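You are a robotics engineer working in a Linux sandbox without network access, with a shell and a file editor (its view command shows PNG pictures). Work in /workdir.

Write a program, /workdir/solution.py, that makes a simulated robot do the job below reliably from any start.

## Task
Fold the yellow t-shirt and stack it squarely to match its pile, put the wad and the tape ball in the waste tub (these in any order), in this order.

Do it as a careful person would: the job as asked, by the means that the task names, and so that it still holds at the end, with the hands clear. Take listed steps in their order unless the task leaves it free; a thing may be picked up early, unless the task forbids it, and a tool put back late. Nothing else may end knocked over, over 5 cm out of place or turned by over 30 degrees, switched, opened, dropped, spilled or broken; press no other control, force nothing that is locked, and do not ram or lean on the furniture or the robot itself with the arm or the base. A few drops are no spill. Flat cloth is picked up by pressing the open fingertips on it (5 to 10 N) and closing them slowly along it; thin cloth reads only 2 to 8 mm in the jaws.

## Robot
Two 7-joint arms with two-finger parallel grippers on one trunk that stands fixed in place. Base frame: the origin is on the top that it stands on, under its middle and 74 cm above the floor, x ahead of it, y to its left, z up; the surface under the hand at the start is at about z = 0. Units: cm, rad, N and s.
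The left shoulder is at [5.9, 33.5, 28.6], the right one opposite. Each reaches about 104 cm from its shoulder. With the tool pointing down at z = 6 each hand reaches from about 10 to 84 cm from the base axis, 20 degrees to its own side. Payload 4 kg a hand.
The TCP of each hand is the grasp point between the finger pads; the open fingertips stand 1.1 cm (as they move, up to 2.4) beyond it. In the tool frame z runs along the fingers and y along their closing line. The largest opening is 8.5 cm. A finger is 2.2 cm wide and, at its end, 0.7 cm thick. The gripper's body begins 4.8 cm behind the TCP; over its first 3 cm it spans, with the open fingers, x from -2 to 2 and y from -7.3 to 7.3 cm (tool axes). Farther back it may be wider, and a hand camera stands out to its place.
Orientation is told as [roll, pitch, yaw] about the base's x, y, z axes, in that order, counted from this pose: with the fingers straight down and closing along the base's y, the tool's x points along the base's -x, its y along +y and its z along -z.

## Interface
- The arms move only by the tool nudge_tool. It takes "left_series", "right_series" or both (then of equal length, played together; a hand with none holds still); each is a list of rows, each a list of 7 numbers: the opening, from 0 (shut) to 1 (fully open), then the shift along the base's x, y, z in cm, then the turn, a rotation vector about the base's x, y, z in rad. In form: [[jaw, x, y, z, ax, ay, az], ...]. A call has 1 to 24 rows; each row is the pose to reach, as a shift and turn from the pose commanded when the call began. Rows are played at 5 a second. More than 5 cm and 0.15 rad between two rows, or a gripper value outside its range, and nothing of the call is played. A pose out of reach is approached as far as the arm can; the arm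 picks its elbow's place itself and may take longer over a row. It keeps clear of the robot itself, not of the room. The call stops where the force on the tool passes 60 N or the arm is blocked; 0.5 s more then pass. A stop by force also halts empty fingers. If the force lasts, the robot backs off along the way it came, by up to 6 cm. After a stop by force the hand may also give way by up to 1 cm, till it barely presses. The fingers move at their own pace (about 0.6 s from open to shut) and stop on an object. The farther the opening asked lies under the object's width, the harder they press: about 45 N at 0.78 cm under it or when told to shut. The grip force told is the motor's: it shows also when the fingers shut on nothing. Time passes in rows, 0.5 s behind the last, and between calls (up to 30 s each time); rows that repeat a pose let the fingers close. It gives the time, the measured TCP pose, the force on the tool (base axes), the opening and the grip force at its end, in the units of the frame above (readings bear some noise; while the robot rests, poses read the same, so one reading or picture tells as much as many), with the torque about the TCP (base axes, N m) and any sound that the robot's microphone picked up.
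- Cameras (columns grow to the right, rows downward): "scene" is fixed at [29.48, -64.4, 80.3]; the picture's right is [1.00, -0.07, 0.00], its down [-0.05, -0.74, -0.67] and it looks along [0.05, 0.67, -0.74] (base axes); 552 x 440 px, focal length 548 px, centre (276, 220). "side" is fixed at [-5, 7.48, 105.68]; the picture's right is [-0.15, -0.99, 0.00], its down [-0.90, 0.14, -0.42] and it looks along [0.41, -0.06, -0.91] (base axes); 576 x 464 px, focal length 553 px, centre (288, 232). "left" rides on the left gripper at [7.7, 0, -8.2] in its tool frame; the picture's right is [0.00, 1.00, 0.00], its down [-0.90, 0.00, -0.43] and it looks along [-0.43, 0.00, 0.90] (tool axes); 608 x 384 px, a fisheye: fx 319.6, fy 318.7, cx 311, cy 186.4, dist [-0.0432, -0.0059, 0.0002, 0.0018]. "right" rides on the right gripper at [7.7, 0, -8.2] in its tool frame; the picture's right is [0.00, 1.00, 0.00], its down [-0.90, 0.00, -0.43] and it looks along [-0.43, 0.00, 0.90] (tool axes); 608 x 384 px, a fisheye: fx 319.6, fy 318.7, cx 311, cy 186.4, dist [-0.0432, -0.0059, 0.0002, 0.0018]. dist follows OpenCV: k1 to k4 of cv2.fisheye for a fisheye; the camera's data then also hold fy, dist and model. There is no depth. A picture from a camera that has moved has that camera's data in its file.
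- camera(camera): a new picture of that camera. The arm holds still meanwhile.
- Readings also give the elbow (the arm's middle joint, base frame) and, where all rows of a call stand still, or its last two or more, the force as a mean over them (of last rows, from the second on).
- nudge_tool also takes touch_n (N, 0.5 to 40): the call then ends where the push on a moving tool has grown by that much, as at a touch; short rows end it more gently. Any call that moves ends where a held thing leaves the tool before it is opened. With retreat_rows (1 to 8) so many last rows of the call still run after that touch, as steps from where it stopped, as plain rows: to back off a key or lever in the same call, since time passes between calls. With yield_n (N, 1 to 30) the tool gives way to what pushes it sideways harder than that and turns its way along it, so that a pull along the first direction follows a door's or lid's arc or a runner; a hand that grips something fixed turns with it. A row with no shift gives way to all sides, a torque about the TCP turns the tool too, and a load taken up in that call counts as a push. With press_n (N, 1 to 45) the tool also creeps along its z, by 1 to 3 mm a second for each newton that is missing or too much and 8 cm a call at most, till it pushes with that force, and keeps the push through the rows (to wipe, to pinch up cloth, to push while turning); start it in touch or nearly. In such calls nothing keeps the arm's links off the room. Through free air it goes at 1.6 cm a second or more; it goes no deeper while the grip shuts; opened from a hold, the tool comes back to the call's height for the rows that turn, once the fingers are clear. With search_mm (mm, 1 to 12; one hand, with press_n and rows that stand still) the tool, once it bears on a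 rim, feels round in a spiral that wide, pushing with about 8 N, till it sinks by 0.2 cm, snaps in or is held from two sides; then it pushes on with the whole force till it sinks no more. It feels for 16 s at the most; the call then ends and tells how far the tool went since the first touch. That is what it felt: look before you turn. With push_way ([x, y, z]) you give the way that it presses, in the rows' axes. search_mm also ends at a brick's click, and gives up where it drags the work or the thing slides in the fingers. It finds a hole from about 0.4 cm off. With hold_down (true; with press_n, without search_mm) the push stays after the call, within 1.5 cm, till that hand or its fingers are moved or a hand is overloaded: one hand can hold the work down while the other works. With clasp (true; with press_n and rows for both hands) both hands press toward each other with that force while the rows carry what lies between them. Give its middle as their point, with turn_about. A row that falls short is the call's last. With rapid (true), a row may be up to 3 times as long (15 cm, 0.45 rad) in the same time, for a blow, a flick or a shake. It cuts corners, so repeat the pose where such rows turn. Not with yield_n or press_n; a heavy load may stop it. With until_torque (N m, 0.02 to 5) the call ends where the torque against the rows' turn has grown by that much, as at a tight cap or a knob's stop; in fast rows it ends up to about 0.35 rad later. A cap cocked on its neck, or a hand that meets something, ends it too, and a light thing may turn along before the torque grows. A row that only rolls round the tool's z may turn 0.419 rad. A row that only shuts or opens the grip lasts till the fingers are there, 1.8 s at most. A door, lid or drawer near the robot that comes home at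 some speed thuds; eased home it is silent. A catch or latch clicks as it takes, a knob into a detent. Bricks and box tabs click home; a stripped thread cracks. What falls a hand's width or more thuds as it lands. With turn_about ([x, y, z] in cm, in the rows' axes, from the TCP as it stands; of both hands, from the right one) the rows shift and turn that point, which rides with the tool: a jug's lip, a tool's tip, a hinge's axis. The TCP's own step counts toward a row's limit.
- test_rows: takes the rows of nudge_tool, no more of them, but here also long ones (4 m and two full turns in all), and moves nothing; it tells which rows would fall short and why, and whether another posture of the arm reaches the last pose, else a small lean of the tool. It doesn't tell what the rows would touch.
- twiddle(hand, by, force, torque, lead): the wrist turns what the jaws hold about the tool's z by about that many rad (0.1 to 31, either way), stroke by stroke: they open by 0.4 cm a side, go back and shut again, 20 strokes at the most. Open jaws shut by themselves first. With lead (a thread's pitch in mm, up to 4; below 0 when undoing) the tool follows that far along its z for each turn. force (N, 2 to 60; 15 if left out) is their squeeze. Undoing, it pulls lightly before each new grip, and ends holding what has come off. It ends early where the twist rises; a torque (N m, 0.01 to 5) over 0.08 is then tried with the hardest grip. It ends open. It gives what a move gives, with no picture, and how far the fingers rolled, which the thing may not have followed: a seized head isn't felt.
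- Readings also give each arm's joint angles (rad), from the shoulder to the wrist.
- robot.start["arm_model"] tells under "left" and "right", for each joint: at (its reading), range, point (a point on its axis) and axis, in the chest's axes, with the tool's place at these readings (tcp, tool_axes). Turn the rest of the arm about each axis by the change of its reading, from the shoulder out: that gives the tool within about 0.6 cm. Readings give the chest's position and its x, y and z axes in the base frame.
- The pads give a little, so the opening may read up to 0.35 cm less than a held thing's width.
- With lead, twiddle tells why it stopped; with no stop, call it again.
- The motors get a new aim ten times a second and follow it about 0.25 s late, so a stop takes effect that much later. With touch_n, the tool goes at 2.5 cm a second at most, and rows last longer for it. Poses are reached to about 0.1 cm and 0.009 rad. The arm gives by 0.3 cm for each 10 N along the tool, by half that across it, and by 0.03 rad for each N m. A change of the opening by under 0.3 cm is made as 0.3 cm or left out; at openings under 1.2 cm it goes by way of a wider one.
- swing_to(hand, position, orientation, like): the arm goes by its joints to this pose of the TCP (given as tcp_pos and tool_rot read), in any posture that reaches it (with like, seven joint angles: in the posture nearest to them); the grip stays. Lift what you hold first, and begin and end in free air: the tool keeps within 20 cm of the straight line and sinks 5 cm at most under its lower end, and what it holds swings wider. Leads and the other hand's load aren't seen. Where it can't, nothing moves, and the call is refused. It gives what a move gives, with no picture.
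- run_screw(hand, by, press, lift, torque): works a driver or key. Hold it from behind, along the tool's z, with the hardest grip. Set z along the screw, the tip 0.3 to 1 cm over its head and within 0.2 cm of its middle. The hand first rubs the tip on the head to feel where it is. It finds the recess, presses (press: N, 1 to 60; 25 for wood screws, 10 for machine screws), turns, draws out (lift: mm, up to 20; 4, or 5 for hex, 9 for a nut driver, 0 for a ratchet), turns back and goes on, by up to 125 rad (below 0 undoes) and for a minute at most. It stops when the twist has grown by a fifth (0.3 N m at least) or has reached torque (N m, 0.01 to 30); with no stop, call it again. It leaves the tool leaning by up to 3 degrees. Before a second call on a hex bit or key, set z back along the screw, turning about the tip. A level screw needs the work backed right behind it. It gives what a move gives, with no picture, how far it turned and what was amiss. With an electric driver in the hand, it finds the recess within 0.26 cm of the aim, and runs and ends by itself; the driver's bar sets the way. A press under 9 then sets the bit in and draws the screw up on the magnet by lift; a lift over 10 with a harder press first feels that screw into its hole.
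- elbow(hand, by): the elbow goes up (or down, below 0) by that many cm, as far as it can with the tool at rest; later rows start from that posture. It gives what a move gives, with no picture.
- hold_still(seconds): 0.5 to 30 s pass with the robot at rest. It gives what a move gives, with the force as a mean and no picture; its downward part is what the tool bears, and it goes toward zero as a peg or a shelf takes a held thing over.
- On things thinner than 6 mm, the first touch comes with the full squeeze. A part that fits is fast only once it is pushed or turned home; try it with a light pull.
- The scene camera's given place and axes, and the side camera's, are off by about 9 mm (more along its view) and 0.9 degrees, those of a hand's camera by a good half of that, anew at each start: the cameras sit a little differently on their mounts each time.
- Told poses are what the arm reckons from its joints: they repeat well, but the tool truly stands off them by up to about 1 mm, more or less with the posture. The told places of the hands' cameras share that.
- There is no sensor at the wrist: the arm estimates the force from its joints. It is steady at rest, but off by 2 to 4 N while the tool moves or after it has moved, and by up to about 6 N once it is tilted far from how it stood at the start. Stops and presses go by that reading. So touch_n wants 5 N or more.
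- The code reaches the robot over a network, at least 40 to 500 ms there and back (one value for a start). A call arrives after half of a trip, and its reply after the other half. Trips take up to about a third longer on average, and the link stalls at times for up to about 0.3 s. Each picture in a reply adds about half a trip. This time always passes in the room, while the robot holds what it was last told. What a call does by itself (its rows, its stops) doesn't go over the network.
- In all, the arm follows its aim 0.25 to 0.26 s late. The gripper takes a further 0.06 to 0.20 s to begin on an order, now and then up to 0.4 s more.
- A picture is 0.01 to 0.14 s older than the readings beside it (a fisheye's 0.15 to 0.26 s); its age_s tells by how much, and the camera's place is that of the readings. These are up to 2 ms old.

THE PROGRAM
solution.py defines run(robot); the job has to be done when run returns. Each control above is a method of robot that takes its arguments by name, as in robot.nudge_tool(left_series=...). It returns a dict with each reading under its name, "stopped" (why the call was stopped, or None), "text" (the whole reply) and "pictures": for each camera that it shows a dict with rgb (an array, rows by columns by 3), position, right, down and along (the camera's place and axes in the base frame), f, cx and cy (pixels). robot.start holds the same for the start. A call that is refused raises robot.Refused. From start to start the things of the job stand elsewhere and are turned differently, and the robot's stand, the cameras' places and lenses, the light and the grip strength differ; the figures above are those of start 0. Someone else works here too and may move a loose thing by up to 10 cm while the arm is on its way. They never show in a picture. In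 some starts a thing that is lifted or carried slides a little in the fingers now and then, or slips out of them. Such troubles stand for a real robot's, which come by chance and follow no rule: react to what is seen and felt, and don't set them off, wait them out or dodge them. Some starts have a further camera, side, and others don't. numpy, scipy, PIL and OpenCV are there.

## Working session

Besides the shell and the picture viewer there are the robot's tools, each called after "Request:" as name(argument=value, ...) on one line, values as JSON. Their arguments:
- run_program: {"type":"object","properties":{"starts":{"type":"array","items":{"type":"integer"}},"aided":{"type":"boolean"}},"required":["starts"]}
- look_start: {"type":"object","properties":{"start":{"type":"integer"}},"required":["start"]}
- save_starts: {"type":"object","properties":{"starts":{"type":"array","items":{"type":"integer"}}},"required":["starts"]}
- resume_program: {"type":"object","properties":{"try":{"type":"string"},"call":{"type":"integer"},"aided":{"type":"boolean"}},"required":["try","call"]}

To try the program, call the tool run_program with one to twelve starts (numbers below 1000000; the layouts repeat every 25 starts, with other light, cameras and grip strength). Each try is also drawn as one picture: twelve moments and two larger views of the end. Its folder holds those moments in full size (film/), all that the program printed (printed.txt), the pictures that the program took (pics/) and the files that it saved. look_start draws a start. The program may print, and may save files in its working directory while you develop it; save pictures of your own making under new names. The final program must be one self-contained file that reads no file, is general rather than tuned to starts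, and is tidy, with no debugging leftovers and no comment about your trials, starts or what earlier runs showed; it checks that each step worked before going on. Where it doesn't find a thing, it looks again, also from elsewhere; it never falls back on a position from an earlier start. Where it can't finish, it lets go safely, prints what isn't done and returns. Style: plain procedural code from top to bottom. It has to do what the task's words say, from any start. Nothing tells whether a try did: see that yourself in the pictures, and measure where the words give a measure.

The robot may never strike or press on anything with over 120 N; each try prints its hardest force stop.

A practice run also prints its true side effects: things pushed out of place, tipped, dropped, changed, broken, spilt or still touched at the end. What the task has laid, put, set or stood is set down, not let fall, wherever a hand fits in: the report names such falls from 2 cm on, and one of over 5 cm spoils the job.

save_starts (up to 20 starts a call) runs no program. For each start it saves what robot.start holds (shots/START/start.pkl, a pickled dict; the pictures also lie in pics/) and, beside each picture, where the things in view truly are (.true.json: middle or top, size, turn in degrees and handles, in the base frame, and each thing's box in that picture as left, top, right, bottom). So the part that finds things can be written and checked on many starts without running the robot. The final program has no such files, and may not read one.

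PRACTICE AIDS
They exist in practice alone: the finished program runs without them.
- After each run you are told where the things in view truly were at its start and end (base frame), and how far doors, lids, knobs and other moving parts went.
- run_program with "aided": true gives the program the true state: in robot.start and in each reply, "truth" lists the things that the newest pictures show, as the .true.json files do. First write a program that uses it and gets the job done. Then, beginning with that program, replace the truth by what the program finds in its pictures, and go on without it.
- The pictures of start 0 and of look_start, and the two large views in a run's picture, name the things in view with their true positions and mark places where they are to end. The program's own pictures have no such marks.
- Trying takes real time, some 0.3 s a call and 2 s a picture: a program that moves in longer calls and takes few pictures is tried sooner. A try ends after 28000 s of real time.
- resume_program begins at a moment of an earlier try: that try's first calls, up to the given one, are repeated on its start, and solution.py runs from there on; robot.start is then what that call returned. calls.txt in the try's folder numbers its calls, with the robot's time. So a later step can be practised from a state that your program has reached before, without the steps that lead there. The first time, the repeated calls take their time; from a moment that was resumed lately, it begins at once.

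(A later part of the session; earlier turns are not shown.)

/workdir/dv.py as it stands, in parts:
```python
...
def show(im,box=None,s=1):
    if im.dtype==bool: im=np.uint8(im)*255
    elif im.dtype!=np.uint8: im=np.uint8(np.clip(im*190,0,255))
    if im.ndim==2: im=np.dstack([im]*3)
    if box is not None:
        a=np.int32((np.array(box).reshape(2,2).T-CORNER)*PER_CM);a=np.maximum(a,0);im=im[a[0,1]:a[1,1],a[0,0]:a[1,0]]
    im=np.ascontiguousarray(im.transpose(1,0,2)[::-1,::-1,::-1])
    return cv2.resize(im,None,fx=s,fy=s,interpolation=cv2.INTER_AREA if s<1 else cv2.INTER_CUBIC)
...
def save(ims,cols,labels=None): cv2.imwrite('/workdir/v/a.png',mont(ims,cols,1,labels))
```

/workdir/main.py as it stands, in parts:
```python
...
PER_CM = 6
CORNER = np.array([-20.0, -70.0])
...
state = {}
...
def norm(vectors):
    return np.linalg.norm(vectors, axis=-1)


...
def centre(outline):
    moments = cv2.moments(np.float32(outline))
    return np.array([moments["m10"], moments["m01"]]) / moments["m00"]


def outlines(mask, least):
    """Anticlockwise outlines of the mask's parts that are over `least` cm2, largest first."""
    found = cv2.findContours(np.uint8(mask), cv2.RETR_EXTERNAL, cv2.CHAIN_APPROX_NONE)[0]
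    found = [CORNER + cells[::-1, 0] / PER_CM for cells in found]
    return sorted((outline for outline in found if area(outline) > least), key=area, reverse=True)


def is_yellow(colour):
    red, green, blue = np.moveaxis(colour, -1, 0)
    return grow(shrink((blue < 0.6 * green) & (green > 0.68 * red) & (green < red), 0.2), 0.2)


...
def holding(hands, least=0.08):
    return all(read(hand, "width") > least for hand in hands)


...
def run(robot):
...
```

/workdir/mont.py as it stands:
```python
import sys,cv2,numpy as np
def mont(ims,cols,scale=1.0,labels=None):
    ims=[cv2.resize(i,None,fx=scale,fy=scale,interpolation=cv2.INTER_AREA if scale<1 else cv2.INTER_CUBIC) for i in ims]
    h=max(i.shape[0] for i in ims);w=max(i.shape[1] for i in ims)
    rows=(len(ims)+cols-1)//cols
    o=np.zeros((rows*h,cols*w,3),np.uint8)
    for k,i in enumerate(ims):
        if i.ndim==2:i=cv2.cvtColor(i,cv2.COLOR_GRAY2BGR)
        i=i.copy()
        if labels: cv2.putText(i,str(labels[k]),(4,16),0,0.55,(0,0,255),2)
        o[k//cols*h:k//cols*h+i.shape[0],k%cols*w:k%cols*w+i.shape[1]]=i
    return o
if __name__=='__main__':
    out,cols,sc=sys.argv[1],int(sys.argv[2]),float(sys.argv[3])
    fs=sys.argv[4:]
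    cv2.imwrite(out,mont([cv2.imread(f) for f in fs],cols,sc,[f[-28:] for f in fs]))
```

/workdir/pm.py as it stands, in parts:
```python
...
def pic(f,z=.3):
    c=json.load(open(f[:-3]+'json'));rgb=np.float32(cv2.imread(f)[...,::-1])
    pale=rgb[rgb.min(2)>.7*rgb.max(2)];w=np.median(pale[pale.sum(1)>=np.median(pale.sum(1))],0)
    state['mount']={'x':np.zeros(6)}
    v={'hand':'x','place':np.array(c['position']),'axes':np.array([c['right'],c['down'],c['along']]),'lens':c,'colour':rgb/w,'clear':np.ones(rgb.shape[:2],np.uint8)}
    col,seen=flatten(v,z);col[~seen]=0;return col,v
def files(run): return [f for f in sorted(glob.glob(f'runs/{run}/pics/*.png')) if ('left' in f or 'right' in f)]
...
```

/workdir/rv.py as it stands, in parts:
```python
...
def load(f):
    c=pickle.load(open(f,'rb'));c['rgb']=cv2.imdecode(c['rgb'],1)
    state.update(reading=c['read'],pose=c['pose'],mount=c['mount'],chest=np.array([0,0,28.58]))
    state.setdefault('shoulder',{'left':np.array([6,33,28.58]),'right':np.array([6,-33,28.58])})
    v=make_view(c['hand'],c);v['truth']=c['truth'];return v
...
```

View /workdir/v/a.png

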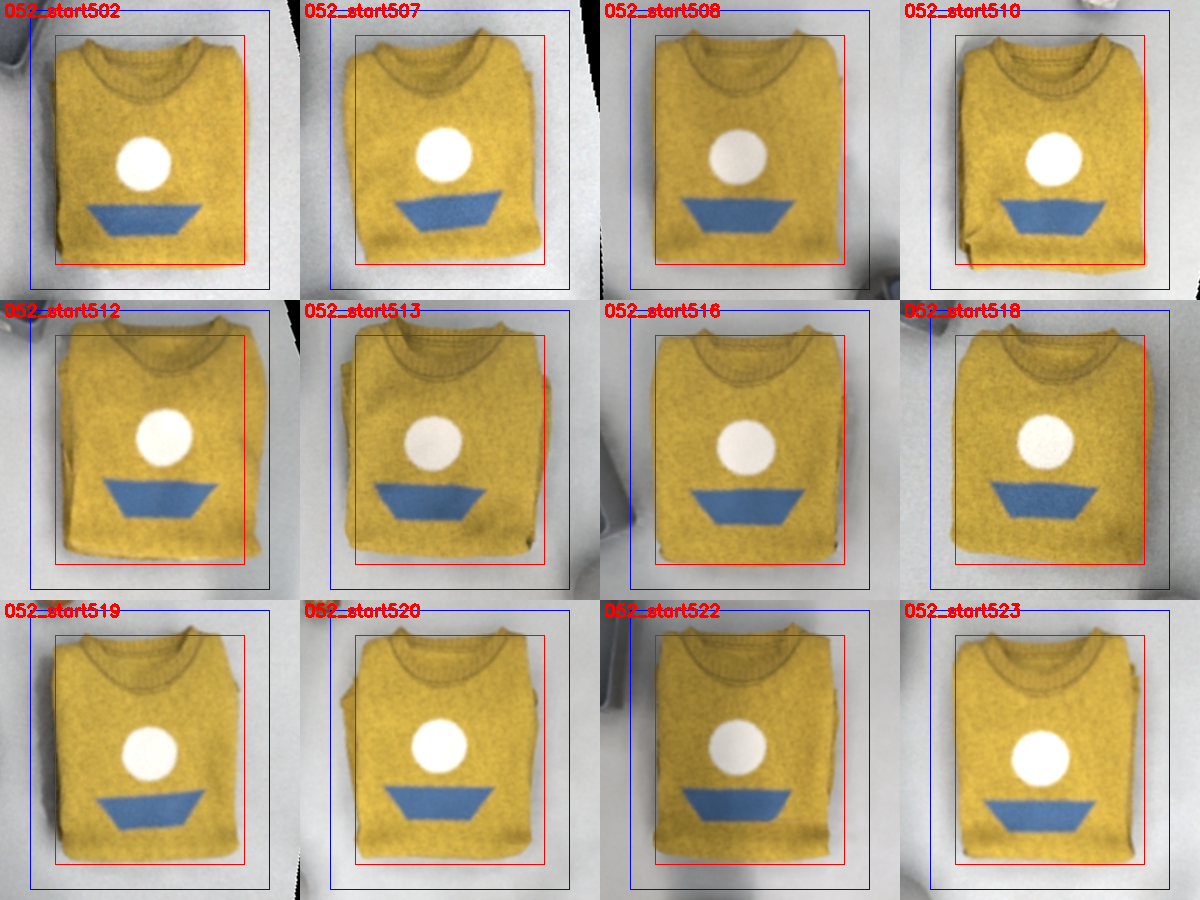

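```bash
cd /workdir && for n in 512 513 518; do ls runs/052_start$n/pics | grep -c "left.png\|right.png"; done; python - <<'EOF'
from pm import *
ims=[];lab=[]
for run in('052_start518','052_start512','052_start513'):
    for f in files(run)[7:-8]:
        col,v=pic(f);o=outlines(is_yellow(col),100);c=min((centre(x) for x in o),key=lambda c:norm(c-v['place'][:2])) if o else v['place'][:2]
        im=cv2.getRectSubPix(np.uint8(np.clip(col*190,0,255)),(400,400),tuple(map(float,((c-CORNER)*PER_CM).round())))
        ims.append(show(im,s=.42));lab.append(run[9:]+' '+f.split('/')[-1][:5])
save(ims,8,lab)
EOF
```

```text
28
24
29
```

View /workdir/v/a.png

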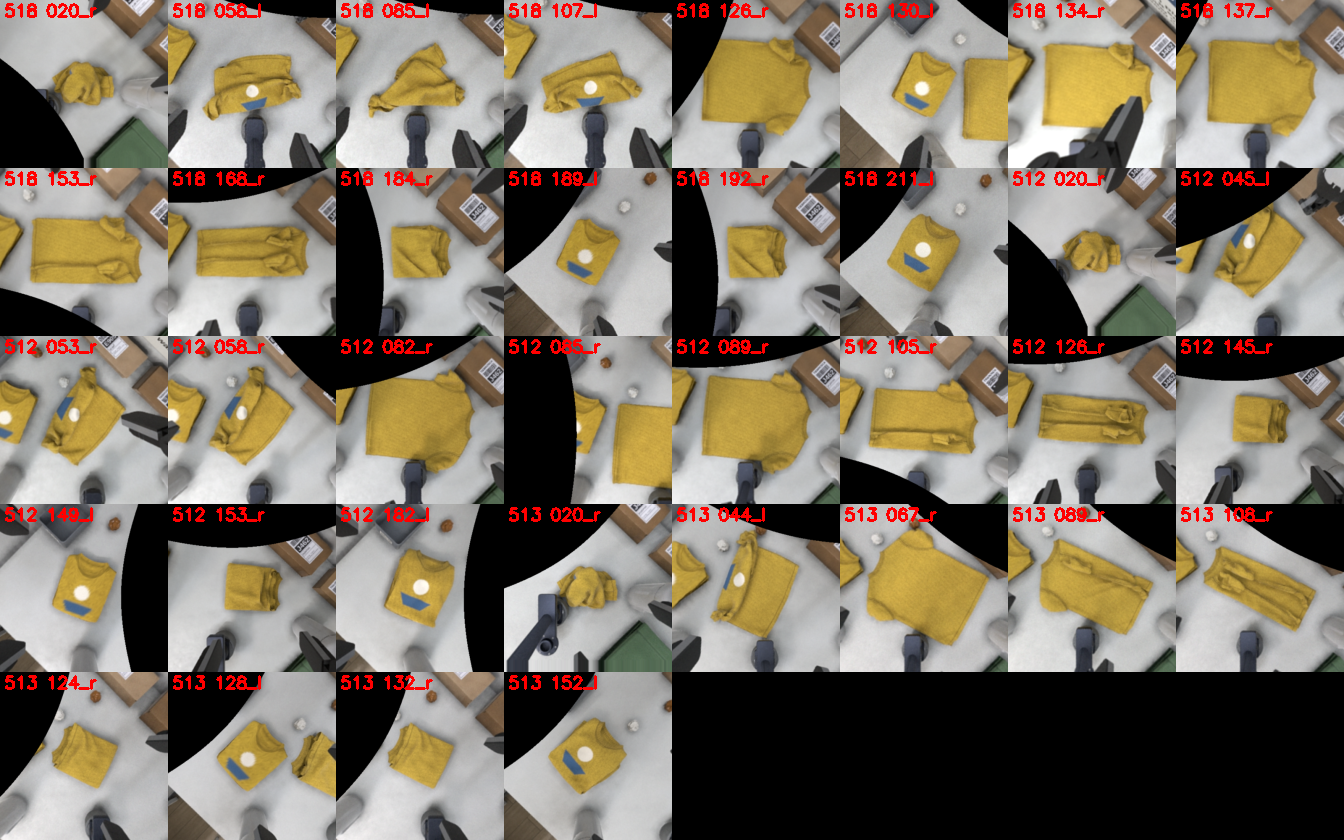

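```bash
cd /workdir && mkdir -p bak/r052 && cp p?.py solution.py bak/r052/ && cat mk.py wrapdev.py x3.py x2.py; sed -n 1,150p runs/052_start508/calls.txt | cut -c1-60 | awk '{printf "%s | ", $0} END {print ""}' | cut -c1-1500
```

```text
"""mk.py [python expression for go's further arguments]: writes a dev solution.py"""
import sys,time,shutil,os
import dv
os.makedirs('/workdir/ver',exist_ok=True);n='m'+time.strftime('%d%H%M%S');shutil.copy('/workdir/main.py',f'/workdir/ver/{n}.py')
open('/workdir/solution.py','w').write(f'''import sys
sys.path[:0]=['/workdir','/workdir/ver']
import wrapdev, {n} as M
def run(robot):
    wrapdev.go(M,robot,{sys.argv[1] if len(sys.argv)>1 else ''})
''')
import sys,os,time,pickle,traceback,builtins
import numpy as np,cv2
np.set_printoptions(suppress=True,precision=1,linewidth=250)
def go(M,robot,body=None,resume=None,limit=3):
    S=M.state;t0=time.time();N={'call':0 if resume is None else resume[1],'pic':0}
    def log(*a):
        with open('log.txt','a') as f: builtins.print(*a,file=f)
    def short(x):
        if isinstance(x,np.ndarray): return np.array2string(x,precision=2) if x.size<9 else f'<{x.shape}>'
        if isinstance(x,(tuple,list)): return '('+', '.join(map(short,x))+')' if len(x)<5 else f'<{len(x)}>'
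        if isinstance(x,dict): return '{'+','.join(map(str,x))[:12]+'}'
        if isinstance(x,float): return f'{x:.2f}'
        return str(x)
    class R:
        start=robot.start;Refused=robot.Refused
        def __getattr__(s,name):
            def f(**k):
                try: r=getattr(robot,name)(**k)
                except robot.Refused as e: log('   ! refused',name,str(e)[:200]);raise
                N['call']+=1
                if r.get('truth'): N['truth']=r['truth']
                if name!='camera':
                    log(f"    #{N['call']} {name[:5]} {len(k.get('left_series') or k.get('right_series') or [])} t={r['time_s']:.0f}",*[f"| {np.array(r[h+'_tcp_pos'])} F{np.array(r[h+'_contact_force']).round()} w{r[h+'_width']} e{np.array(r[h+'_elbow']).round()} j7 {r[h+'_joint angles'][6]:.1f}" for h in M.HANDS if h+'_series' in k or k.get('hand')==h])
                    for l in r['text'].split('\n'):
                        if not(l.startswith(('left_','right_','chest','time_s','hardest','stops so')) or 'joints allow' in l or not l.strip()): log('   !',l[:240])
                    if r['stopped']: log('   ! STOP',r['stopped'])
                return r
            return f
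    def traced(name):
        g=getattr(M,name)
        def f(*a,**k):
            if name in SAVE: pickle.dump(({k:v for k,v in S.items() if k!='robot'},a,dict(robot.start,pictures=None) if resume is None else N['start']),open(f"st_{N['call']:03d}_{name}.pk",'wb'));log(f"> {name} at #{N['call']}")
            r=g(*a,**k)
            log(f"{name}{short(a)[:60]} -> {short(r)} #{N['call']} wall={time.time()-t0:.0f}",*([[float(M.read(h,'width')) for h in a[0]]] if name in('pinch','scoop') else []))
            if name in('carry','pinch','scoop','fold_side','fold_hem_up','lies_flat','covers_pile') and (r is None or r is False or r is np.False_):
                N['fails']=N.get('fails',0)+(1 if name in('pinch','scoop','lies_flat') else 4)
                if N['fails']>=limit: raise KeyError('dev abort')
            return r
        setattr(M,name,f)
    SAVE=('spread_shirt','fold_side','fold_hem_up','turn_onto_pile','covers_pile','put_in_tub')
    for n in SAVE+('take_stock','best_place','find_hem','lies_flat','pinch','scoop','carry','see_pile','see_tub','see_litter','pick_up','lies_in_tub','shake_out','lay_by_hem','draw_in','unfold')+tuple(getattr(M,'_T',())):
        if hasattr(M,n): traced(n)
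    tv=M.make_view
    def make_view(hand,p):
        v=tv(hand,p);N['pic']+=1
        pickle.dump({**p,'rgb':cv2.imencode('.png',p['rgb'])[1],'hand':hand,'pose':dict(S['pose']),'mount':S['mount'],'truth':N.pop('truth',None),'read':{k:x for k,x in S['reading'].items() if k not in('pictures','truth','text','arm_model')}},open(f"v{N['call']:03d}{hand[0]}.pk",'wb'))
        return v
    M.make_view=make_view
    sc=M.see_cloth
    def see_cloth(*a,**k):
        col,out=sc(*a,**k);c=M.centre(out);im=np.uint8(np.clip(col*190,0,255))
        cv2.polylines(im,[np.int32(np.round((M.box(*S['pile'])-M.CORNER)*M.PER_CM))],True,(255,0,0))
        im=cv2.getRectSubPix(im,(360,360),tuple(map(float,((c-M.CORNER)*M.PER_CM).round())))
        cv2.imwrite(f"c{N['call']:03d}.png",im.transpose(1,0,2)[::-1,::-1,::-1])
        f,s=M.rectangle(out,0);log(f"  cloth #{N['call']} rect {f[:2]} {np.degrees(f[2]):.0f} {s} area {M.area(out):.0f}")
        return col,out
    M.see_cloth=see_cloth
    r=R()
    try:
        if resume is None: (body or M.run)(r)
        else:
            import glob
            st,args,N['start']=pickle.load(open(sorted(glob.glob(f'/workdir/runs/{resume[0]}/st_{resume[1]:03d}_*.pk'))[0],'rb'))
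            R.start=N['start'];S.update(st,robot=r,reading=robot.start);body(*args)
    except Exception: log(traceback.format_exc());builtins.print(traceback.format_exc()[-60:])
    log('END wall',round(time.time()-t0))
def body(M):
    def f(robot):
        M.begin(robot);M.survey();M.fold_and_stack()
    return f
def body(M):
    def f(robot):
        M.begin(robot);M.survey()
        for n in M.LITTER: M.put_in_tub(n)
    return f
1 3.8 s swing_to | 2 7.1 s swing_to | 3 10.9 s swing_to | 4 11.0 s camera | 5 11.3 s camera | 6 18.1 s swing_to | 7 23.8 s swing_to | 8 23.9 s camera | 9 24.2 s camera | 10 44.1 s swing_to | 11 49.3 s swing_to | 12 49.4 s camera | 13 56.1 s swing_to | 14 58.3 s swing_to | 15 58.4 s camera | 16 67.7 s swing_to | 17 71.4 s swing_to | 18 72.8 s nudge_tool | 19 78.9 s nudge_tool | 20 81.6 s nudge_tool | 21 83.9 s nudge_tool | 22 103.9 s nudge_tool | 23 109.6 s nudge_tool | 24 111.0 s nudge_tool | 25 112.9 s nudge_tool | 26 114.0 s nudge_tool | 27 115.7 s nudge_tool | 28 120.3 s swing_to | 29 125.2 s swing_to | 30 126.5 s nudge_tool | 31 126.6 s camera | 32 151.1 s swing_to | 33 154.7 s swing_to | 34 155.9 s nudge_tool | 35 161.9 s nudge_tool | 36 169.2 s nudge_tool | 37 175.2 s nudge_tool | 38 181.0 s nudge_tool | 39 182.3 s nudge_tool | 40 184.4 s nudge_tool | 41 185.5 s nudge_tool | 42 186.9 s nudge_tool | 43 190.3 s swing_to | 44 194.6 s swing_to | 45 195.8 s nudge_tool | 46 195.9 s camera | 47 202.2 s swing_to | 48 205.0 s swing_to | 49 206.2 s nudge_tool | 50 212.2 s nudge_tool | 51 219.5 s nudge_tool | 52 222.9 s nudge_tool | 53 225.1 s nudge_tool | 54 226.4 s nudge_tool | 55 227.7 s nudge_tool | 56 233.5 s swing_to | 57 240.1 s swing_to | 58 241.3 s nudge_tool | 59 241.4 s camera | 60 248.3 s swing_to | 61 256.6 s swing_to | 62 258.1 s nudge_tool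 | 63 264.1 s nudge_tool | 64 267.0 s nudge_tool | 65 270.3 s nudge_tool | 66 272.3 s nudge_tool | 67 273.4 s nudge_tool | 68 274
```

```bash
cd /workdir && cat > x9.py <<'EOF'
"""development only: opens one hand in mid-carry once, to exercise the recovery"""
import numpy as np,pickle
CASES={0:('shake_out','right',30,0),1:('lay_by_hem','left',38,0),3:('fold_side','left',5,0),4:('fold_hem_up','right',14,0),
       5:('turn_onto_pile','left',18,0),6:('turn_onto_pile','right',26,25),9:('pick_up','left',7,0),11:('see_tub','left',0,0)}
def body(M,cases=CASES):
    def f(robot):
        p=np.array(robot.start['left_tcp_pos']+robot.start['right_tcp_pos'] if isinstance(robot.start['left_tcp_pos'],list) else np.r_[robot.start['left_tcp_pos'],robot.start['right_tcp_pos']])
        import os;here=os.getcwd();os.chdir('/workdir');L=pickle.load(open('layouts.pk','rb'));os.chdir(here)
        n=int(np.argmin(np.linalg.norm(L-p,axis=1)));phase,hand,z,later=cases[n];st={'on':False,'done':False,'later':later,'up':False}
        g=getattr(M,phase)
        def w(*a,**k):
            st['on']=True
            try: return g(*a,**k)
            finally: st['on']=False
        setattr(M,phase,w)
        def drop():
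            st['done']=True
            r=robot.nudge_tool(**{hand+'_series':[[.7 if 'tub' in phase or 'pick' in phase else .45,0,0,0,0,0,0]]*6+[[0]*7]*2})
            open('log.txt','a').write(f'FAKE {n} {phase}\n');return r
        class R:
            start=robot.start;Refused=robot.Refused
            def __getattr__(s,name): return getattr(robot,name)
            def camera(s,**k):
                if st['on'] and not st['done'] and phase=='see_tub': drop()
                return robot.camera(**k)
            def nudge_tool(s,**k):
                rows=k.get(hand+'_series')
                if st['on'] and not st['done'] and rows and M.state['pose'][hand][6]==0 and M.holding([hand]):
                    for i,r in enumerate(rows):
                        st['up']|=r[0]==0 and M.state['pose'][hand][2]+r[3]>z
                        if st['up']:
                            st['later']-=1
                            if st['later']<0:
                                robot.nudge_tool(**{a:(v[:i+1] if 'series' in a else v) for a,v in k.items()})
                                return {**drop(),'stopped':'the thing left the tool'}
                return robot.nudge_tool(**k)
        M.run(R())
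    return f
EOF
python - <<'EOF'
import pickle,numpy as np
L=[]
for n in range(25):
    s=pickle.load(open(f'/workdir/shots/{n}/start.pkl','rb'));L.append(np.r_[s['left_tcp_pos'],s['right_tcp_pos']])
pickle.dump(np.array(L),open('/workdir/layouts.pk','wb'))
EOF
python mk.py "limit=40,body=__import__('x9').body(M)"; cat lg.sh sm.sh; cat cm.py
```

```text
for d in "$@"; do grep -v '^   elbow\|^rel\|^look' $d/log.txt | sed 's/ j7=[-0-9.]*//g; s/ wall=[0-9]*//; s/, /,/g' | cut -c1-200; done
for d in runs/$1_start${2:-*}; do echo "== $d"; grep -v '^    #\|^>\|^unfold.*#.\ \|^find_hem\|^shake_out\|^lay_by\|^take_stock\|^see_tub\|^see_litter\|^put_in_tub\|^see_pile\|STOP\|changed by as much\|^carry.*True\|^pick_up.*True\|^lies_in_tub.*True\|^  File\|^    \|^Traceb\|^  cloth\|can: row 1$' $d/log.txt | sed 's/^\([a-z_]*\)(.* -> /\1 /; s/ wall=[0-9]*//; s/out of reach, approached as far as the arm can/OOR/; s/  */ /g' | cut -c1-120 | tr '\n' ';'; echo; done
import sys,glob,cv2,numpy as np
from mont import mont
rows=[];sc=float(sys.argv[2]) if len(sys.argv)>2 else .45
for d in sorted(glob.glob(f'runs/{sys.argv[1]}_start*'),key=lambda d:int(d.split('start')[1])):
    if len(sys.argv)>3 and d.split('start')[1] not in sys.argv[3:]: continue
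    fs=sorted(glob.glob(d+'/c[0-9]*.png'));n=int(1900/360/sc)
    if fs: rows.append(mont([cv2.imread(f) for f in fs],n,sc,[d.split('start')[1]+' '+f[-7:-4] for f in fs]))
cv2.imwrite('v/a.png',np.vstack(rows))
```

Request:
run_program(starts=[0,1,3,4,5,6,9,11], aided=true)

```text
start 0: the program ran to its end; ended at 1507 s after 342 calls; force stops 0; side effects: none; picture: runs/053_start0/film.png
truly, at the start (base frame, cm): yellow t-shirt middle [31.3, -27.7, 3.2], its own corners (two of the hem, then the upper outer ends) [[23.4, -28.6, 0.1], [30.6, -27.4, 0.1], [36.9, -37.2, 0.1], [25.3, -20.4, 0.1]], the middle of its top edge [39.8, -29.4, 0.5], 20% lying open; wad middle [47.7, 5.3, 1.8], turned 180.0 degrees; waste tub top [33.0, 42.7, 0.4], turned -90.0 degrees; tape ball middle [47.2, 31.3, 1.7], turned 174.0 degrees; folded yellow t-shirt middle [25.5, 18.2, 3.1], turned -92.0 degrees; folded yellow t-shirt middle [25.3, 18.3, 1.0], turned -95.0 degrees; waste tub middle [33.0, 42.7, 3.0], turned -90.0 degrees; returned parcel middle [67.6, -18.0, 3.8], turned -89.0 degrees; returned parcel middle [67.6, 10.0, 3.0], turned -91.0 degrees; returned parcel middle [67.6, 37.0, 5.0], turned -88.0 degrees
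truly, at the end (base frame, cm): yellow t-shirt middle [24.7, 18.5, 5.5], its own corners (two of the hem, then the upper outer ends) [[29.3, 26.1, 4.7], [29.4, 12.2, 4.4], [29.6, 16.4, 5.6], [30.0, 18.8, 4.6]], the middle of its top edge [38.7, 20.0, 3.6], 34% lying open; wad middle [33.5, 46.0, 2.2], turned 78.0 degrees; waste tub top [33.0, 42.7, 0.4], turned -90.0 degrees; tape ball middle [32.4, 40.4, 2.1], turned 84.0 degrees; waste tub middle [33.0, 42.7, 3.0], turned -90.0 degrees; folded yellow t-shirt middle [25.3, 18.5, 3.1], turned -90.0 degrees; returned parcel middle [67.6, -45.0, 2.8], turned -88.0 degrees; returned parcel middle [67.6, -18.0, 3.8], turned -89.0 degrees; folded yellow t-shirt middle [25.3, 18.4, 1.0], turned -94.0 degrees; returned parcel middle [67.6, 37.0, 5.0], turned -88.0 degrees; green shorts middle [25.0, -64.2, 4.0], its own corners (two of the hem, then the upper outer ends) [[30.7, -82.6, 3.3], [32.3, -80.8, 4.2], [40.3, -69.4, 3.3], [40.3, -70.5, 4.3]], the middle of its top edge [41.1, -51.5, 4.9], 33% lying open; folded green shorts middle [27.4, -66.9, 2.4], turned -89.0 degrees; folded green shorts middle [25.4, -67.2, 0.8], turned -91.0 degrees

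start 1: the program ran to its end; ended at 1197 s after 238 calls; force stops 0; side effects: none; picture: runs/053_start1/film.png
truly, at the start (base frame, cm): yellow t-shirt middle [34.8, 1.6, 3.2], its own corners (two of the hem, then the upper outer ends) [[26.8, 1.8, 0.1], [34.1, 2.0, 0.1], [38.8, -8.7, 0.1], [30.0, 9.7, 0.1]], the middle of its top edge [42.9, -1.4, 0.5], 20% lying open; wad middle [57.2, 33.8, 1.8], turned -113.0 degrees; waste tub top [38.0, 72.7, 0.4], turned -90.0 degrees; tape ball middle [62.6, 46.0, 1.7], turned 3.0 degrees; folded yellow t-shirt middle [19.6, 51.5, 3.1], turned -81.0 degrees; folded yellow t-shirt middle [19.6, 52.4, 1.0], turned -83.0 degrees; waste tub middle [38.0, 72.7, 3.0], turned -90.0 degrees; green shorts middle [30.1, -34.2, 4.0], its own corners (two of the hem, then the upper outer ends) [[35.7, -52.6, 3.3], [37.3, -50.8, 4.2], [45.3, -39.5, 3.3], [45.3, -40.5, 4.3]], the middle of its top edge [46.1, -21.5, 4.9], 33% lying open; returned parcel middle [72.6, 12.0, 3.8], turned -89.0 degrees
truly, at the end (base frame, cm): yellow t-shirt middle [36.2, 3.4, 0.5], its own corners (two of the hem, then the upper outer ends) [[57.5, 20.0, 0.3], [57.6, -10.7, 0.8], [27.7, -13.7, 0.1], [28.7, 21.8, 0.9]], the middle of its top edge [15.9, 3.8, 0.2], 91% lying open; wad middle [57.2, 33.8, 1.8], turned -113.0 degrees; waste tub top [38.0, 72.7, 0.4], turned -90.0 degrees; tape ball middle [62.6, 46.0, 1.7], turned 3.0 degrees; returned parcel middle [72.6, 12.0, 3.8], turned -89.0 degrees; returned parcel middle [72.6, -15.0, 2.8], turned -88.0 degrees; returned parcel middle [72.6, 40.0, 3.0], turned -91.0 degrees; green shorts middle [30.0, -34.1, 4.0], its own corners (two of the hem, then the upper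 outer ends) [[35.7, -52.6, 3.3], [37.3, -50.8, 4.2], [45.4, -39.3, 3.4], [45.3, -40.0, 4.6]], the middle of its top edge [45.6, -20.8, 4.8], 32% lying open; returned parcel middle [72.6, -42.0, 5.5], turned -91.0 degrees; folded green shorts middle [32.4, -36.9, 2.4], turned -89.0 degrees; folded green shorts middle [30.5, -37.2, 0.8], turned -91.0 degrees
Stopped: the shirt does not come to lie flat.
Not done: the shirt is not neatly on its pile; the wad is not in the tub; the tape ball is not in the tub.

start 3: the program ran to its end; ended at 606 s after 159 calls; force stops 0; side effects: none; picture: runs/053_start3/film.png
truly, at the start (base frame, cm): yellow t-shirt middle [43.6, -28.7, 3.2], its own corners (two of the hem, then the upper outer ends) [[35.9, -30.6, 0.1], [42.9, -28.5, 0.1], [50.2, -37.6, 0.1], [36.8, -22.2, 0.1]], the middle of its top edge [52.3, -29.5, 0.5], 20% lying open; wad middle [47.8, 14.3, 1.8], turned 6.0 degrees; waste tub top [38.0, 42.7, 0.4], turned -90.0 degrees; tape ball middle [53.4, 29.9, 1.7], turned 92.0 degrees; waste tub middle [38.0, 42.7, 3.0], turned -90.0 degrees; folded yellow t-shirt middle [27.2, 19.1, 3.1], turned -60.0 degrees; returned parcel middle [72.6, -18.0, 3.8], turned -89.0 degrees; folded yellow t-shirt middle [26.8, 18.9, 1.0], turned -62.0 degrees; returned parcel middle [72.6, 37.0, 5.0], turned -88.0 degrees; returned parcel middle [72.6, 10.0, 3.0], turned -91.0 degrees
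truly, at the end (base frame, cm): yellow t-shirt middle [24.7, 18.1, 5.5], its own corners (two of the hem, then the upper outer ends) [[28.0, 26.0, 4.6], [33.6, 15.4, 5.3], [27.9, 18.2, 5.5], [23.2, 24.3, 5.9]], the middle of its top edge [35.4, 26.0, 4.3], 31% lying open; wad middle [38.3, 45.6, 2.2], turned -87.0 degrees; waste tub top [38.0, 42.7, 0.4], turned -90.0 degrees; tape ball middle [37.6, 40.6, 2.1], turned 0.0 degrees; waste tub middle [38.0, 42.7, 3.0], turned -90.0 degrees; folded yellow t-shirt middle [27.2, 19.1, 3.1], turned -60.0 degrees; folded yellow t-shirt middle [26.8, 18.9, 1.0], turned -62.0 degrees; returned parcel middle [72.6, -45.0, 2.8], turned -88.0 degrees; returned parcel middle [72.6, -18.0, 3.8], turned -89.0 degrees; green shorts middle [30.0, -64.2, 4.0], its own corners (two of the hem, then the upper outer ends) [[35.7, -82.6, 3.3], [37.3, -80.8, 4.2], [45.3, -69.5, 3.3], [45.3, -70.5, 4.3]], the middle of its top edge [46.1, -51.5, 4.9], 33% lying open; returned parcel middle [72.6, 37.0, 5.0], turned -88.0 degrees; folded green shorts middle [32.4, -66.9, 2.4], turned -89.0 degrees; folded green shorts middle [30.4, -67.2, 0.8], turned -91.0 degrees

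start 4: the program ran to its end; ended at 613 s after 153 calls; force stops 0; side effects: none; picture: runs/053_start4/film.png
truly, at the start (base frame, cm): yellow t-shirt middle [42.6, -10.1, 3.2], its own corners (two of the hem, then the upper outer ends) [[34.7, -10.6, 0.1], [41.9, -9.7, 0.1], [47.6, -20.0, 0.1], [37.1, -2.4, 0.1]], the middle of its top edge [51.0, -12.3, 0.5], 21% lying open; wad middle [61.4, 28.4, 1.8], turned 40.0 degrees; waste tub top [38.0, 62.7, 0.4], turned -90.0 degrees; tape ball middle [56.5, 42.0, 1.7], turned 7.0 degrees; folded yellow t-shirt middle [28.2, 36.9, 3.1], turned -64.0 degrees; waste tub middle [38.0, 62.7, 3.0], turned -90.0 degrees; folded yellow t-shirt middle [27.9, 36.9, 1.0], turned -67.0 degrees; returned parcel middle [72.6, 2.0, 3.8], turned -89.0 degrees; returned parcel middle [72.6, 57.0, 5.0], turned -88.0 degrees
truly, at the end (base frame, cm): yellow t-shirt middle [26.7, 37.1, 5.8], its own corners (two of the hem, then the upper outer ends) [[34.0, 44.4, 4.7], [25.6, 35.3, 6.7], [32.9, 37.1, 4.3], [28.2, 39.8, 7.0]], the middle of its top edge [38.5, 42.6, 3.9], 27% lying open; wad middle [38.5, 65.1, 2.2], turned -57.0 degrees; waste tub top [38.0, 62.7, 0.4], turned -90.0 degrees; tape ball middle [37.8, 60.1, 2.1], turned -84.0 degrees; green shorts middle [30.0, -44.2, 4.0], its own corners (two of the hem, then the upper outer ends) [[35.7, -62.6, 3.3], [37.3, -60.8, 4.2], [45.3, -49.5, 3.3], [45.3, -50.5, 4.3]], the middle of its top edge [46.1, -31.5, 4.9], 33% lying open; folded green shorts middle [32.4, -46.9, 2.4], turned -89.0 degrees; waste tub middle [38.0, 62.7, 3.0], turned -90.0 degrees; folded green shorts middle [30.4, -47.2, 0.8], turned -91.0 degrees; folded yellow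 t-shirt middle [28.2, 36.9, 3.1], turned -64.0 degrees; folded yellow t-shirt middle [27.9, 36.9, 1.0], turned -67.0 degrees; returned parcel middle [72.6, -25.0, 2.8], turned -88.0 degrees; returned parcel middle [72.6, -52.0, 5.5], turned -91.0 degrees; returned parcel middle [72.6, 57.0, 5.0], turned -88.0 degrees

start 5: the program ran to its end; ended at 1594 s after 309 calls; force stops 0; side effects: none; picture: runs/053_start5/film.png
truly, at the start (base frame, cm): yellow t-shirt middle [32.8, -30.0, 3.2], its own corners (two of the hem, then the upper outer ends) [[24.9, -30.5, 0.1], [32.1, -29.6, 0.1], [37.9, -39.8, 0.1], [27.2, -22.4, 0.1]], the middle of its top edge [41.2, -32.1, 0.5], 21% lying open; wad middle [43.0, 11.4, 1.8], turned 132.0 degrees; waste tub top [38.0, 42.7, 0.4], turned -90.0 degrees; tape ball middle [55.6, 10.8, 1.7], turned -67.0 degrees; folded yellow t-shirt middle [23.9, 14.2, 3.1], turned -72.0 degrees; folded yellow t-shirt middle [23.7, 14.9, 1.0], turned -74.0 degrees; waste tub middle [38.0, 42.7, 3.0], turned -90.0 degrees; returned parcel middle [72.6, 10.0, 3.0], turned -91.0 degrees
truly, at the end (base frame, cm): yellow t-shirt middle [60.2, 42.3, 2.9], its own corners (two of the hem, then the upper outer ends) [[64.0, 30.1, 0.5], [68.6, 40.7, 11.3], [62.8, 50.5, 0.4], [59.2, 44.2, 0.1]], the middle of its top edge [62.5, 40.9, 7.5], 21% lying open; wad middle [45.7, 33.3, 1.8], turned -166.0 degrees; waste tub top [38.0, 42.7, 0.4], turned -90.0 degrees; tape ball middle [56.6, 11.9, 1.7], turned -106.0 degrees; returned parcel middle [73.3, 34.6, 5.0], turned -86.0 degrees; waste tub middle [38.0, 42.7, 3.0], turned -90.0 degrees; folded yellow t-shirt middle [23.9, 14.2, 3.1], turned -72.0 degrees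; returned parcel middle [72.6, 10.0, 3.0], turned -91.0 degrees; folded yellow t-shirt middle [23.7, 14.9, 1.0], turned -74.0 degrees
Stopped: the shirt does not come to lie flat.
Not done: the shirt is not neatly on its pile; the wad is not in the tub; the tape ball is not in the tub.

start 6: the program ran to its end; ended at 1377 s after 321 calls; force stops 0; side effects: none; picture: runs/053_start6/film.png
truly, at the start (base frame, cm): yellow t-shirt middle [40.8, 0.6, 3.2], its own corners (two of the hem, then the upper outer ends) [[33.0, -0.5, 0.1], [40.1, 0.9, 0.1], [46.7, -8.7, 0.1], [34.6, 7.8, 0.1]], the middle of its top edge [49.4, -0.8, 0.5], 21% lying open; wad middle [53.5, 67.0, 1.8], turned -127.0 degrees; waste tub top [38.0, 72.7, 0.4], turned -90.0 degrees; tape ball middle [47.8, 34.6, 1.7], turned 78.0 degrees; folded yellow t-shirt middle [27.6, 42.7, 3.1], turned -95.0 degrees; folded yellow t-shirt middle [27.5, 42.6, 1.0], turned -98.0 degrees; waste tub middle [38.0, 72.7, 3.0], turned -90.0 degrees; returned parcel middle [72.6, 12.0, 3.8], turned -89.0 degrees
truly, at the end (base frame, cm): yellow t-shirt middle [26.4, 42.7, 5.7], its own corners (two of the hem, then the upper outer ends) [[35.3, 45.8, 4.6], [31.4, 36.3, 4.9], [29.7, 35.7, 6.0], [27.0, 46.7, 6.5]], the middle of its top edge [38.9, 42.5, 4.3], 28% lying open; wad middle [38.3, 75.4, 2.2], turned 145.0 degrees; waste tub top [38.1, 72.7, 0.4], turned -90.0 degrees; tape ball middle [37.7, 70.2, 2.1], turned -13.0 degrees; green shorts middle [30.1, -34.2, 4.0], its own corners (two of the hem, then the upper outer ends) [[35.7, -52.6, 3.3], [37.3, -50.8, 4.2], [45.3, -39.5, 3.3], [45.3, -40.5, 4.3]], the middle of its top edge [46.1, -21.5, 4.9],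 33% lying open; folded green shorts middle [32.4, -36.9, 2.4], turned -89.0 degrees; folded green shorts middle [30.5, -37.2, 0.8], turned -91.0 degrees; waste tub middle [38.1, 72.7, 3.0], turned -90.0 degrees; returned parcel middle [72.6, -42.0, 5.5], turned -91.0 degrees; folded yellow t-shirt middle [27.6, 42.7, 3.1], turned -95.0 degrees; folded yellow t-shirt middle [27.5, 42.6, 1.0], turned -98.0 degrees; returned parcel middle [72.6, -15.0, 2.8], turned -88.0 degrees; returned parcel middle [72.6, 67.0, 5.0], turned -88.0 degrees

start 9: the program ran to its end; ended at 832 s after 207 calls; force stops 0; side effects: none; picture: runs/053_start9/film.png
truly, at the start (base frame, cm): yellow t-shirt middle [34.2, -27.6, 3.2], its own corners (two of the hem, then the upper outer ends) [[26.3, -28.5, 0.1], [33.5, -27.3, 0.1], [39.7, -37.2, 0.1], [28.3, -20.2, 0.1]], the middle of its top edge [42.7, -29.4, 0.5], 20% lying open; wad middle [45.9, 29.9, 1.8], turned 127.0 degrees; waste tub top [38.0, 42.7, 0.4], turned -90.0 degrees; tape ball middle [44.7, 20.7, 1.7], turned -145.0 degrees; returned parcel middle [72.6, -18.0, 3.8], turned -89.0 degrees; returned parcel middle [72.6, 10.0, 3.0], turned -91.0 degrees; waste tub middle [38.0, 42.7, 3.0], turned -90.0 degrees; folded yellow t-shirt middle [22.0, 13.5, 3.1], turned -106.0 degrees; folded yellow t-shirt middle [21.8, 13.9, 1.0], turned -109.0 degrees
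truly, at the end (base frame, cm): yellow t-shirt middle [21.7, 13.2, 5.5], its own corners (two of the hem, then the upper outer ends) [[31.7, 14.3, 4.8], [28.5, 5.9, 4.9], [22.5, 9.3, 5.1], [24.4, 17.5, 5.3]], the middle of its top edge [32.6, 9.7, 4.2], 28% lying open; wad middle [46.7, 31.2, 1.8], turned 132.0 degrees; waste tub top [38.9, 42.5, 0.4], turned -89.0 degrees; tape ball middle [38.3, 39.9, 2.1], turned 129.0 degrees; waste tub middle [38.9, 42.5, 3.0], turned -89.0 degrees; returned parcel middle [72.6, -45.0, 2.8], turned -88.0 degrees; returned parcel middle [72.6, -18.0, 3.8], turned -89.0 degrees; folded yellow t-shirt middle [22.0, 13.5, 3.1], turned -106.0 degrees; green shorts middle [30.0, -64.2, 4.0], its own corners (two of the hem, then the upper outer ends) [[35.7, -82.6, 3.3], [37.3, -80.8, 4.2], [45.3, -69.5, 3.3], [45.3, -70.5, 4.3]], the middle of its top edge [46.1, -51.5, 4.9], 33% lying open; returned parcel middle [72.6, 37.0, 5.0], turned -88.0 degrees; folded yellow t-shirt middle [21.8, 13.9, 1.0], turned -109.0 degrees; folded green shorts middle [32.4, -66.9, 2.4], turned -89.0 degrees; folded green shorts middle [30.4, -67.2, 0.8], turned -91.0 degrees
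Not done: the wad is not in the tub.

start 11: the program ran to its end; ended at 654 s after 164 calls; force stops 0; side effects: none; picture: runs/053_start11/film.png
truly, at the start (base frame, cm): yellow t-shirt middle [39.0, -19.1, 3.2], its own corners (two of the hem, then the upper outer ends) [[31.2, -20.5, 0.1], [38.3, -18.8, 0.1], [45.1, -28.2, 0.1], [32.5, -12.1, 0.1]], the middle of its top edge [47.6, -20.2, 0.5], 21% lying open; wad middle [56.7, 39.1, 1.8], turned 158.0 degrees; waste tub top [38.0, 52.7, 0.4], turned -90.0 degrees; tape ball middle [47.0, 23.1, 1.7], turned 85.0 degrees; waste tub middle [38.0, 52.7, 3.0], turned -90.0 degrees; folded yellow t-shirt middle [25.5, 25.7, 3.1], turned -85.0 degrees; folded yellow t-shirt middle [25.6, 26.3, 1.0], turned -88.0 degrees; returned parcel middle [72.6, 47.0, 5.0], turned -88.0 degrees; returned parcel middle [72.6, -8.0, 3.8], turned -89.0 degrees; returned parcel middle [72.6, 20.0, 3.0], turned -91.0 degrees
truly, at the end (base frame, cm): yellow t-shirt middle [24.4, 25.9, 5.4], its own corners (two of the hem, then the upper outer ends) [[33.4, 30.3, 5.0], [34.0, 20.4, 5.1], [25.9, 21.4, 5.9], [28.2, 32.6, 5.3]], the middle of its top edge [35.9, 27.7, 4.3], 28% lying open; wad middle [38.7, 55.5, 2.4], turned -86.0 degrees; waste tub top [38.0, 52.7, 0.4], turned -90.0 degrees; tape ball middle [37.9, 50.6, 2.1], turned -2.0 degrees; waste tub middle [38.0, 52.7, 3.0], turned -90.0 degrees; green shorts middle [30.0, -54.2, 4.0], its own corners (two of the hem, then the upper outer ends) [[35.7, -72.6, 3.3], [37.3, -70.8, 4.2], [45.3, -59.5, 3.3], [45.3, -60.5, 4.3]], the middle of its top edge [46.1, -41.5, 4.9], 33% lying open; folded green shorts middle [32.4, -56.9,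 2.4], turned -89.0 degrees; folded green shorts middle [30.4, -57.2, 0.8], turned -91.0 degrees; folded yellow t-shirt middle [25.5, 25.7, 3.1], turned -85.0 degrees; returned parcel middle [72.6, -35.0, 2.8], turned -88.0 degrees; folded yellow t-shirt middle [25.6, 26.3, 1.0], turned -88.0 degrees; returned parcel middle [72.6, -8.0, 3.8], turned -89.0 degrees; returned parcel middle [72.6, 47.0, 5.0], turned -88.0 degrees; returned parcel middle [72.6, -62.0, 5.5], turned -91.0 degrees
```

```bash
cd /workdir && cp bak/r052/solution.py solution.py; python cm.py 053 .37 0 1 3 4; grep -A40 FAKE runs/053_start9/log.txt | cut -c1-170 | head -50
```

```text
FAKE 9 pick_up
pick_up(wad) -> False #117 wall=1233
    #118 nudge 2 t=475 | [45.5 29.9 16.4] F[ 2. -0. -1.] w0.0 e[17. 33. 69.] j7 -0.2
    #119 swing 0 t=478 | [39.9 30.4 28.4] F[ 1. -1. -0.] w0.0 e[ 5. 34. 71.] j7 0.0
    #120 nudge 1 t=480 | [39.9 30.4 28.4] F[ 2. -1. -0.] w8.52 e[ 5. 34. 71.] j7 0.0 | [ 44.  -33.   20.4] F[-2. -1.  1.] w3.64 e[ 18. -33.  69.] j7 0.0
see_litter(wad) -> [46.77 30.96] #121 wall=1246
    #122 swing 0 t=484 | [41.  30.9 16.2] F[ 1. -1.  0.] w8.52 e[12. 33. 70.] j7 -0.1
    #124 nudge 4 t=486 | [45.  31.3  7.9] F[ 0.  0. -0.] w8.52 e[25. 33. 66.] j7 -0.2
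    #125 nudge 2 t=488 | [45.7 31.2  6.5] F[2. 0. 1.] w8.52 e[27. 33. 65.] j7 -0.2
   ! stopped in row 1 (left hand): the force on the tool changed by as much as was asked; the commanded pose now lies on the row's line, as far along as the tool got
   ! STOP stopped in row 1 (left hand): the force on the tool changed by as much as was asked; the commanded pose now lies on the row's line, as far along as the tool got
    #126 nudge 4 t=490 | [45.6 31.3 16.4] F[ 2. -1. -1.] w8.52 e[18. 34. 69.] j7 -0.1
pick_up(wad) -> True #126 wall=1256
    #127 swing 0 t=498 | [39.5 36.6 26.4] F[ 1. -1.  0.] w8.52 e[13. 33. 70.] j7 -2.0
    #128 nudge 1 t=499 | [39.5 36.8 26.4] F[ 2. -1.  0.] w0.0 e[13. 33. 70.] j7 -2.0 | [ 44.  -33.   20.4] F[-2. -1.  1.] w3.64 e[ 18. -33.  69.] j7 0.0
see_tub() -> ([38.33 42.    0.01], {hand,place,l}) #129 wall=1268
    #130 swing 0 t=513 | [38.7 44.1 16.4] F[0. 0. 1.] w0.0 e[17. 36. 69.] j7 1.7
    #131 swing 0 t=526 | [40.1 36.3 26.4] F[ 1. -0. -1.] w0.0 e[14. 33. 70.] j7 -2.0
    #132 nudge 1 t=527 | [40.1 36.4 26.4] F[ 2. -0. -1.] w8.52 e[13. 33. 70.] j7 -2.0 | [ 44.  -33.   20.4] F[-2. -1.  1.] w3.64 e[ 18. -33.  69.] j7 0.0
see_tub() -> ([38.33 42.    0.01], {hand,place,l}) #133 wall=1294
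lies_in_tub(wad) -> False #133 wall=1294
    #134 swing 0 t=539 | [40.7 31.6 28.4] F[ 2. -1.  2.] w8.52 e[ 6. 34. 71.] j7 0.0
see_litter(wad) -> [46.65 31.14] #135 wall=1305
    #136 swing 0 t=543 | [41.  31.1 16.3] F[ 2. -1. -1.] w8.52 e[12. 33. 70.] j7 -0.2
    #138 nudge 4 t=546 | [45.  31.3  7.9] F[ 2. -0.  1.] w8.52 e[25. 33. 66.] j7 -0.2
    #139 nudge 2 t=548 | [45.7 31.4  6.5] F[ 2. -0.  2.] w8.52 e[27. 33. 65.] j7 -0.2
   ! stopped in row 1 (left hand): the force on the tool changed by as much as was asked; the commanded pose now lies on the row's line, as far along as the tool got
   ! STOP stopped in row 1 (left hand): the force on the tool changed by as much as was asked; the commanded pose now lies on the row's line, as far along as the tool got
    #140 nudge 4 t=549 | [45.6 31.3 16.4] F[ 2. -1. -1.] w8.52 e[18. 34. 69.] j7 -0.1
pick_up(wad) -> True #140 wall=1315
    #141 swing 0 t=557 | [40.1 36.3 26.4] F[ 1. -0.  1.] w8.52 e[13. 33. 70.] j7 -2.0
    #142 nudge 1 t=559 | [40.1 36.3 26.4] F[ 1. -0.  1.] w0.0 e[13. 33. 70.] j7 -2.0 | [ 44.  -33.   20.4] F[-2. -1.  1.] w3.64 e[ 18. -33.  69.] j7 0.0
see_tub() -> ([38.33 42.33  0.01], {hand,place,l}) #143 wall=1325
    #144 swing 0 t=572 | [38.7 44.4 16.4] F[ 2. -2. -0.] w0.0 e[17. 36. 69.] j7 1.6
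    #145 swing 0 t=584 | [40.1 36.7 26.4] F[ 2. -1.  2.] w0.0 e[14. 33. 70.] j7 -2.0
    #146 nudge 1 t=585 | [40.1 36.7 26.4] F[ 2. -1.  1.] w8.52 e[14. 33. 70.] j7 -2.0 | [ 44.  -33.   20.4] F[-2. -1.  1.] w3.64 e[ 18. -33.  69.] j7 0.0
see_tub() -> ([38.33 42.33  0.01], {hand,place,l}) #147 wall=1352
lies_in_tub(wad) -> False #147 wall=1352
    #148 swing 0 t=598 | [40.8 31.6 28.4] F[ 1. -0. -1.] w8.52 e[ 6. 34. 71.] j7 0.0
see_litter(wad) -> [46.77 31.17] #149 wall=1365
    #150 swing 0 t=602 | [41.  31.1 16.3] F[ 2. -1. -0.] w8.52 e[12. 33. 70.] j7 -0.1
```

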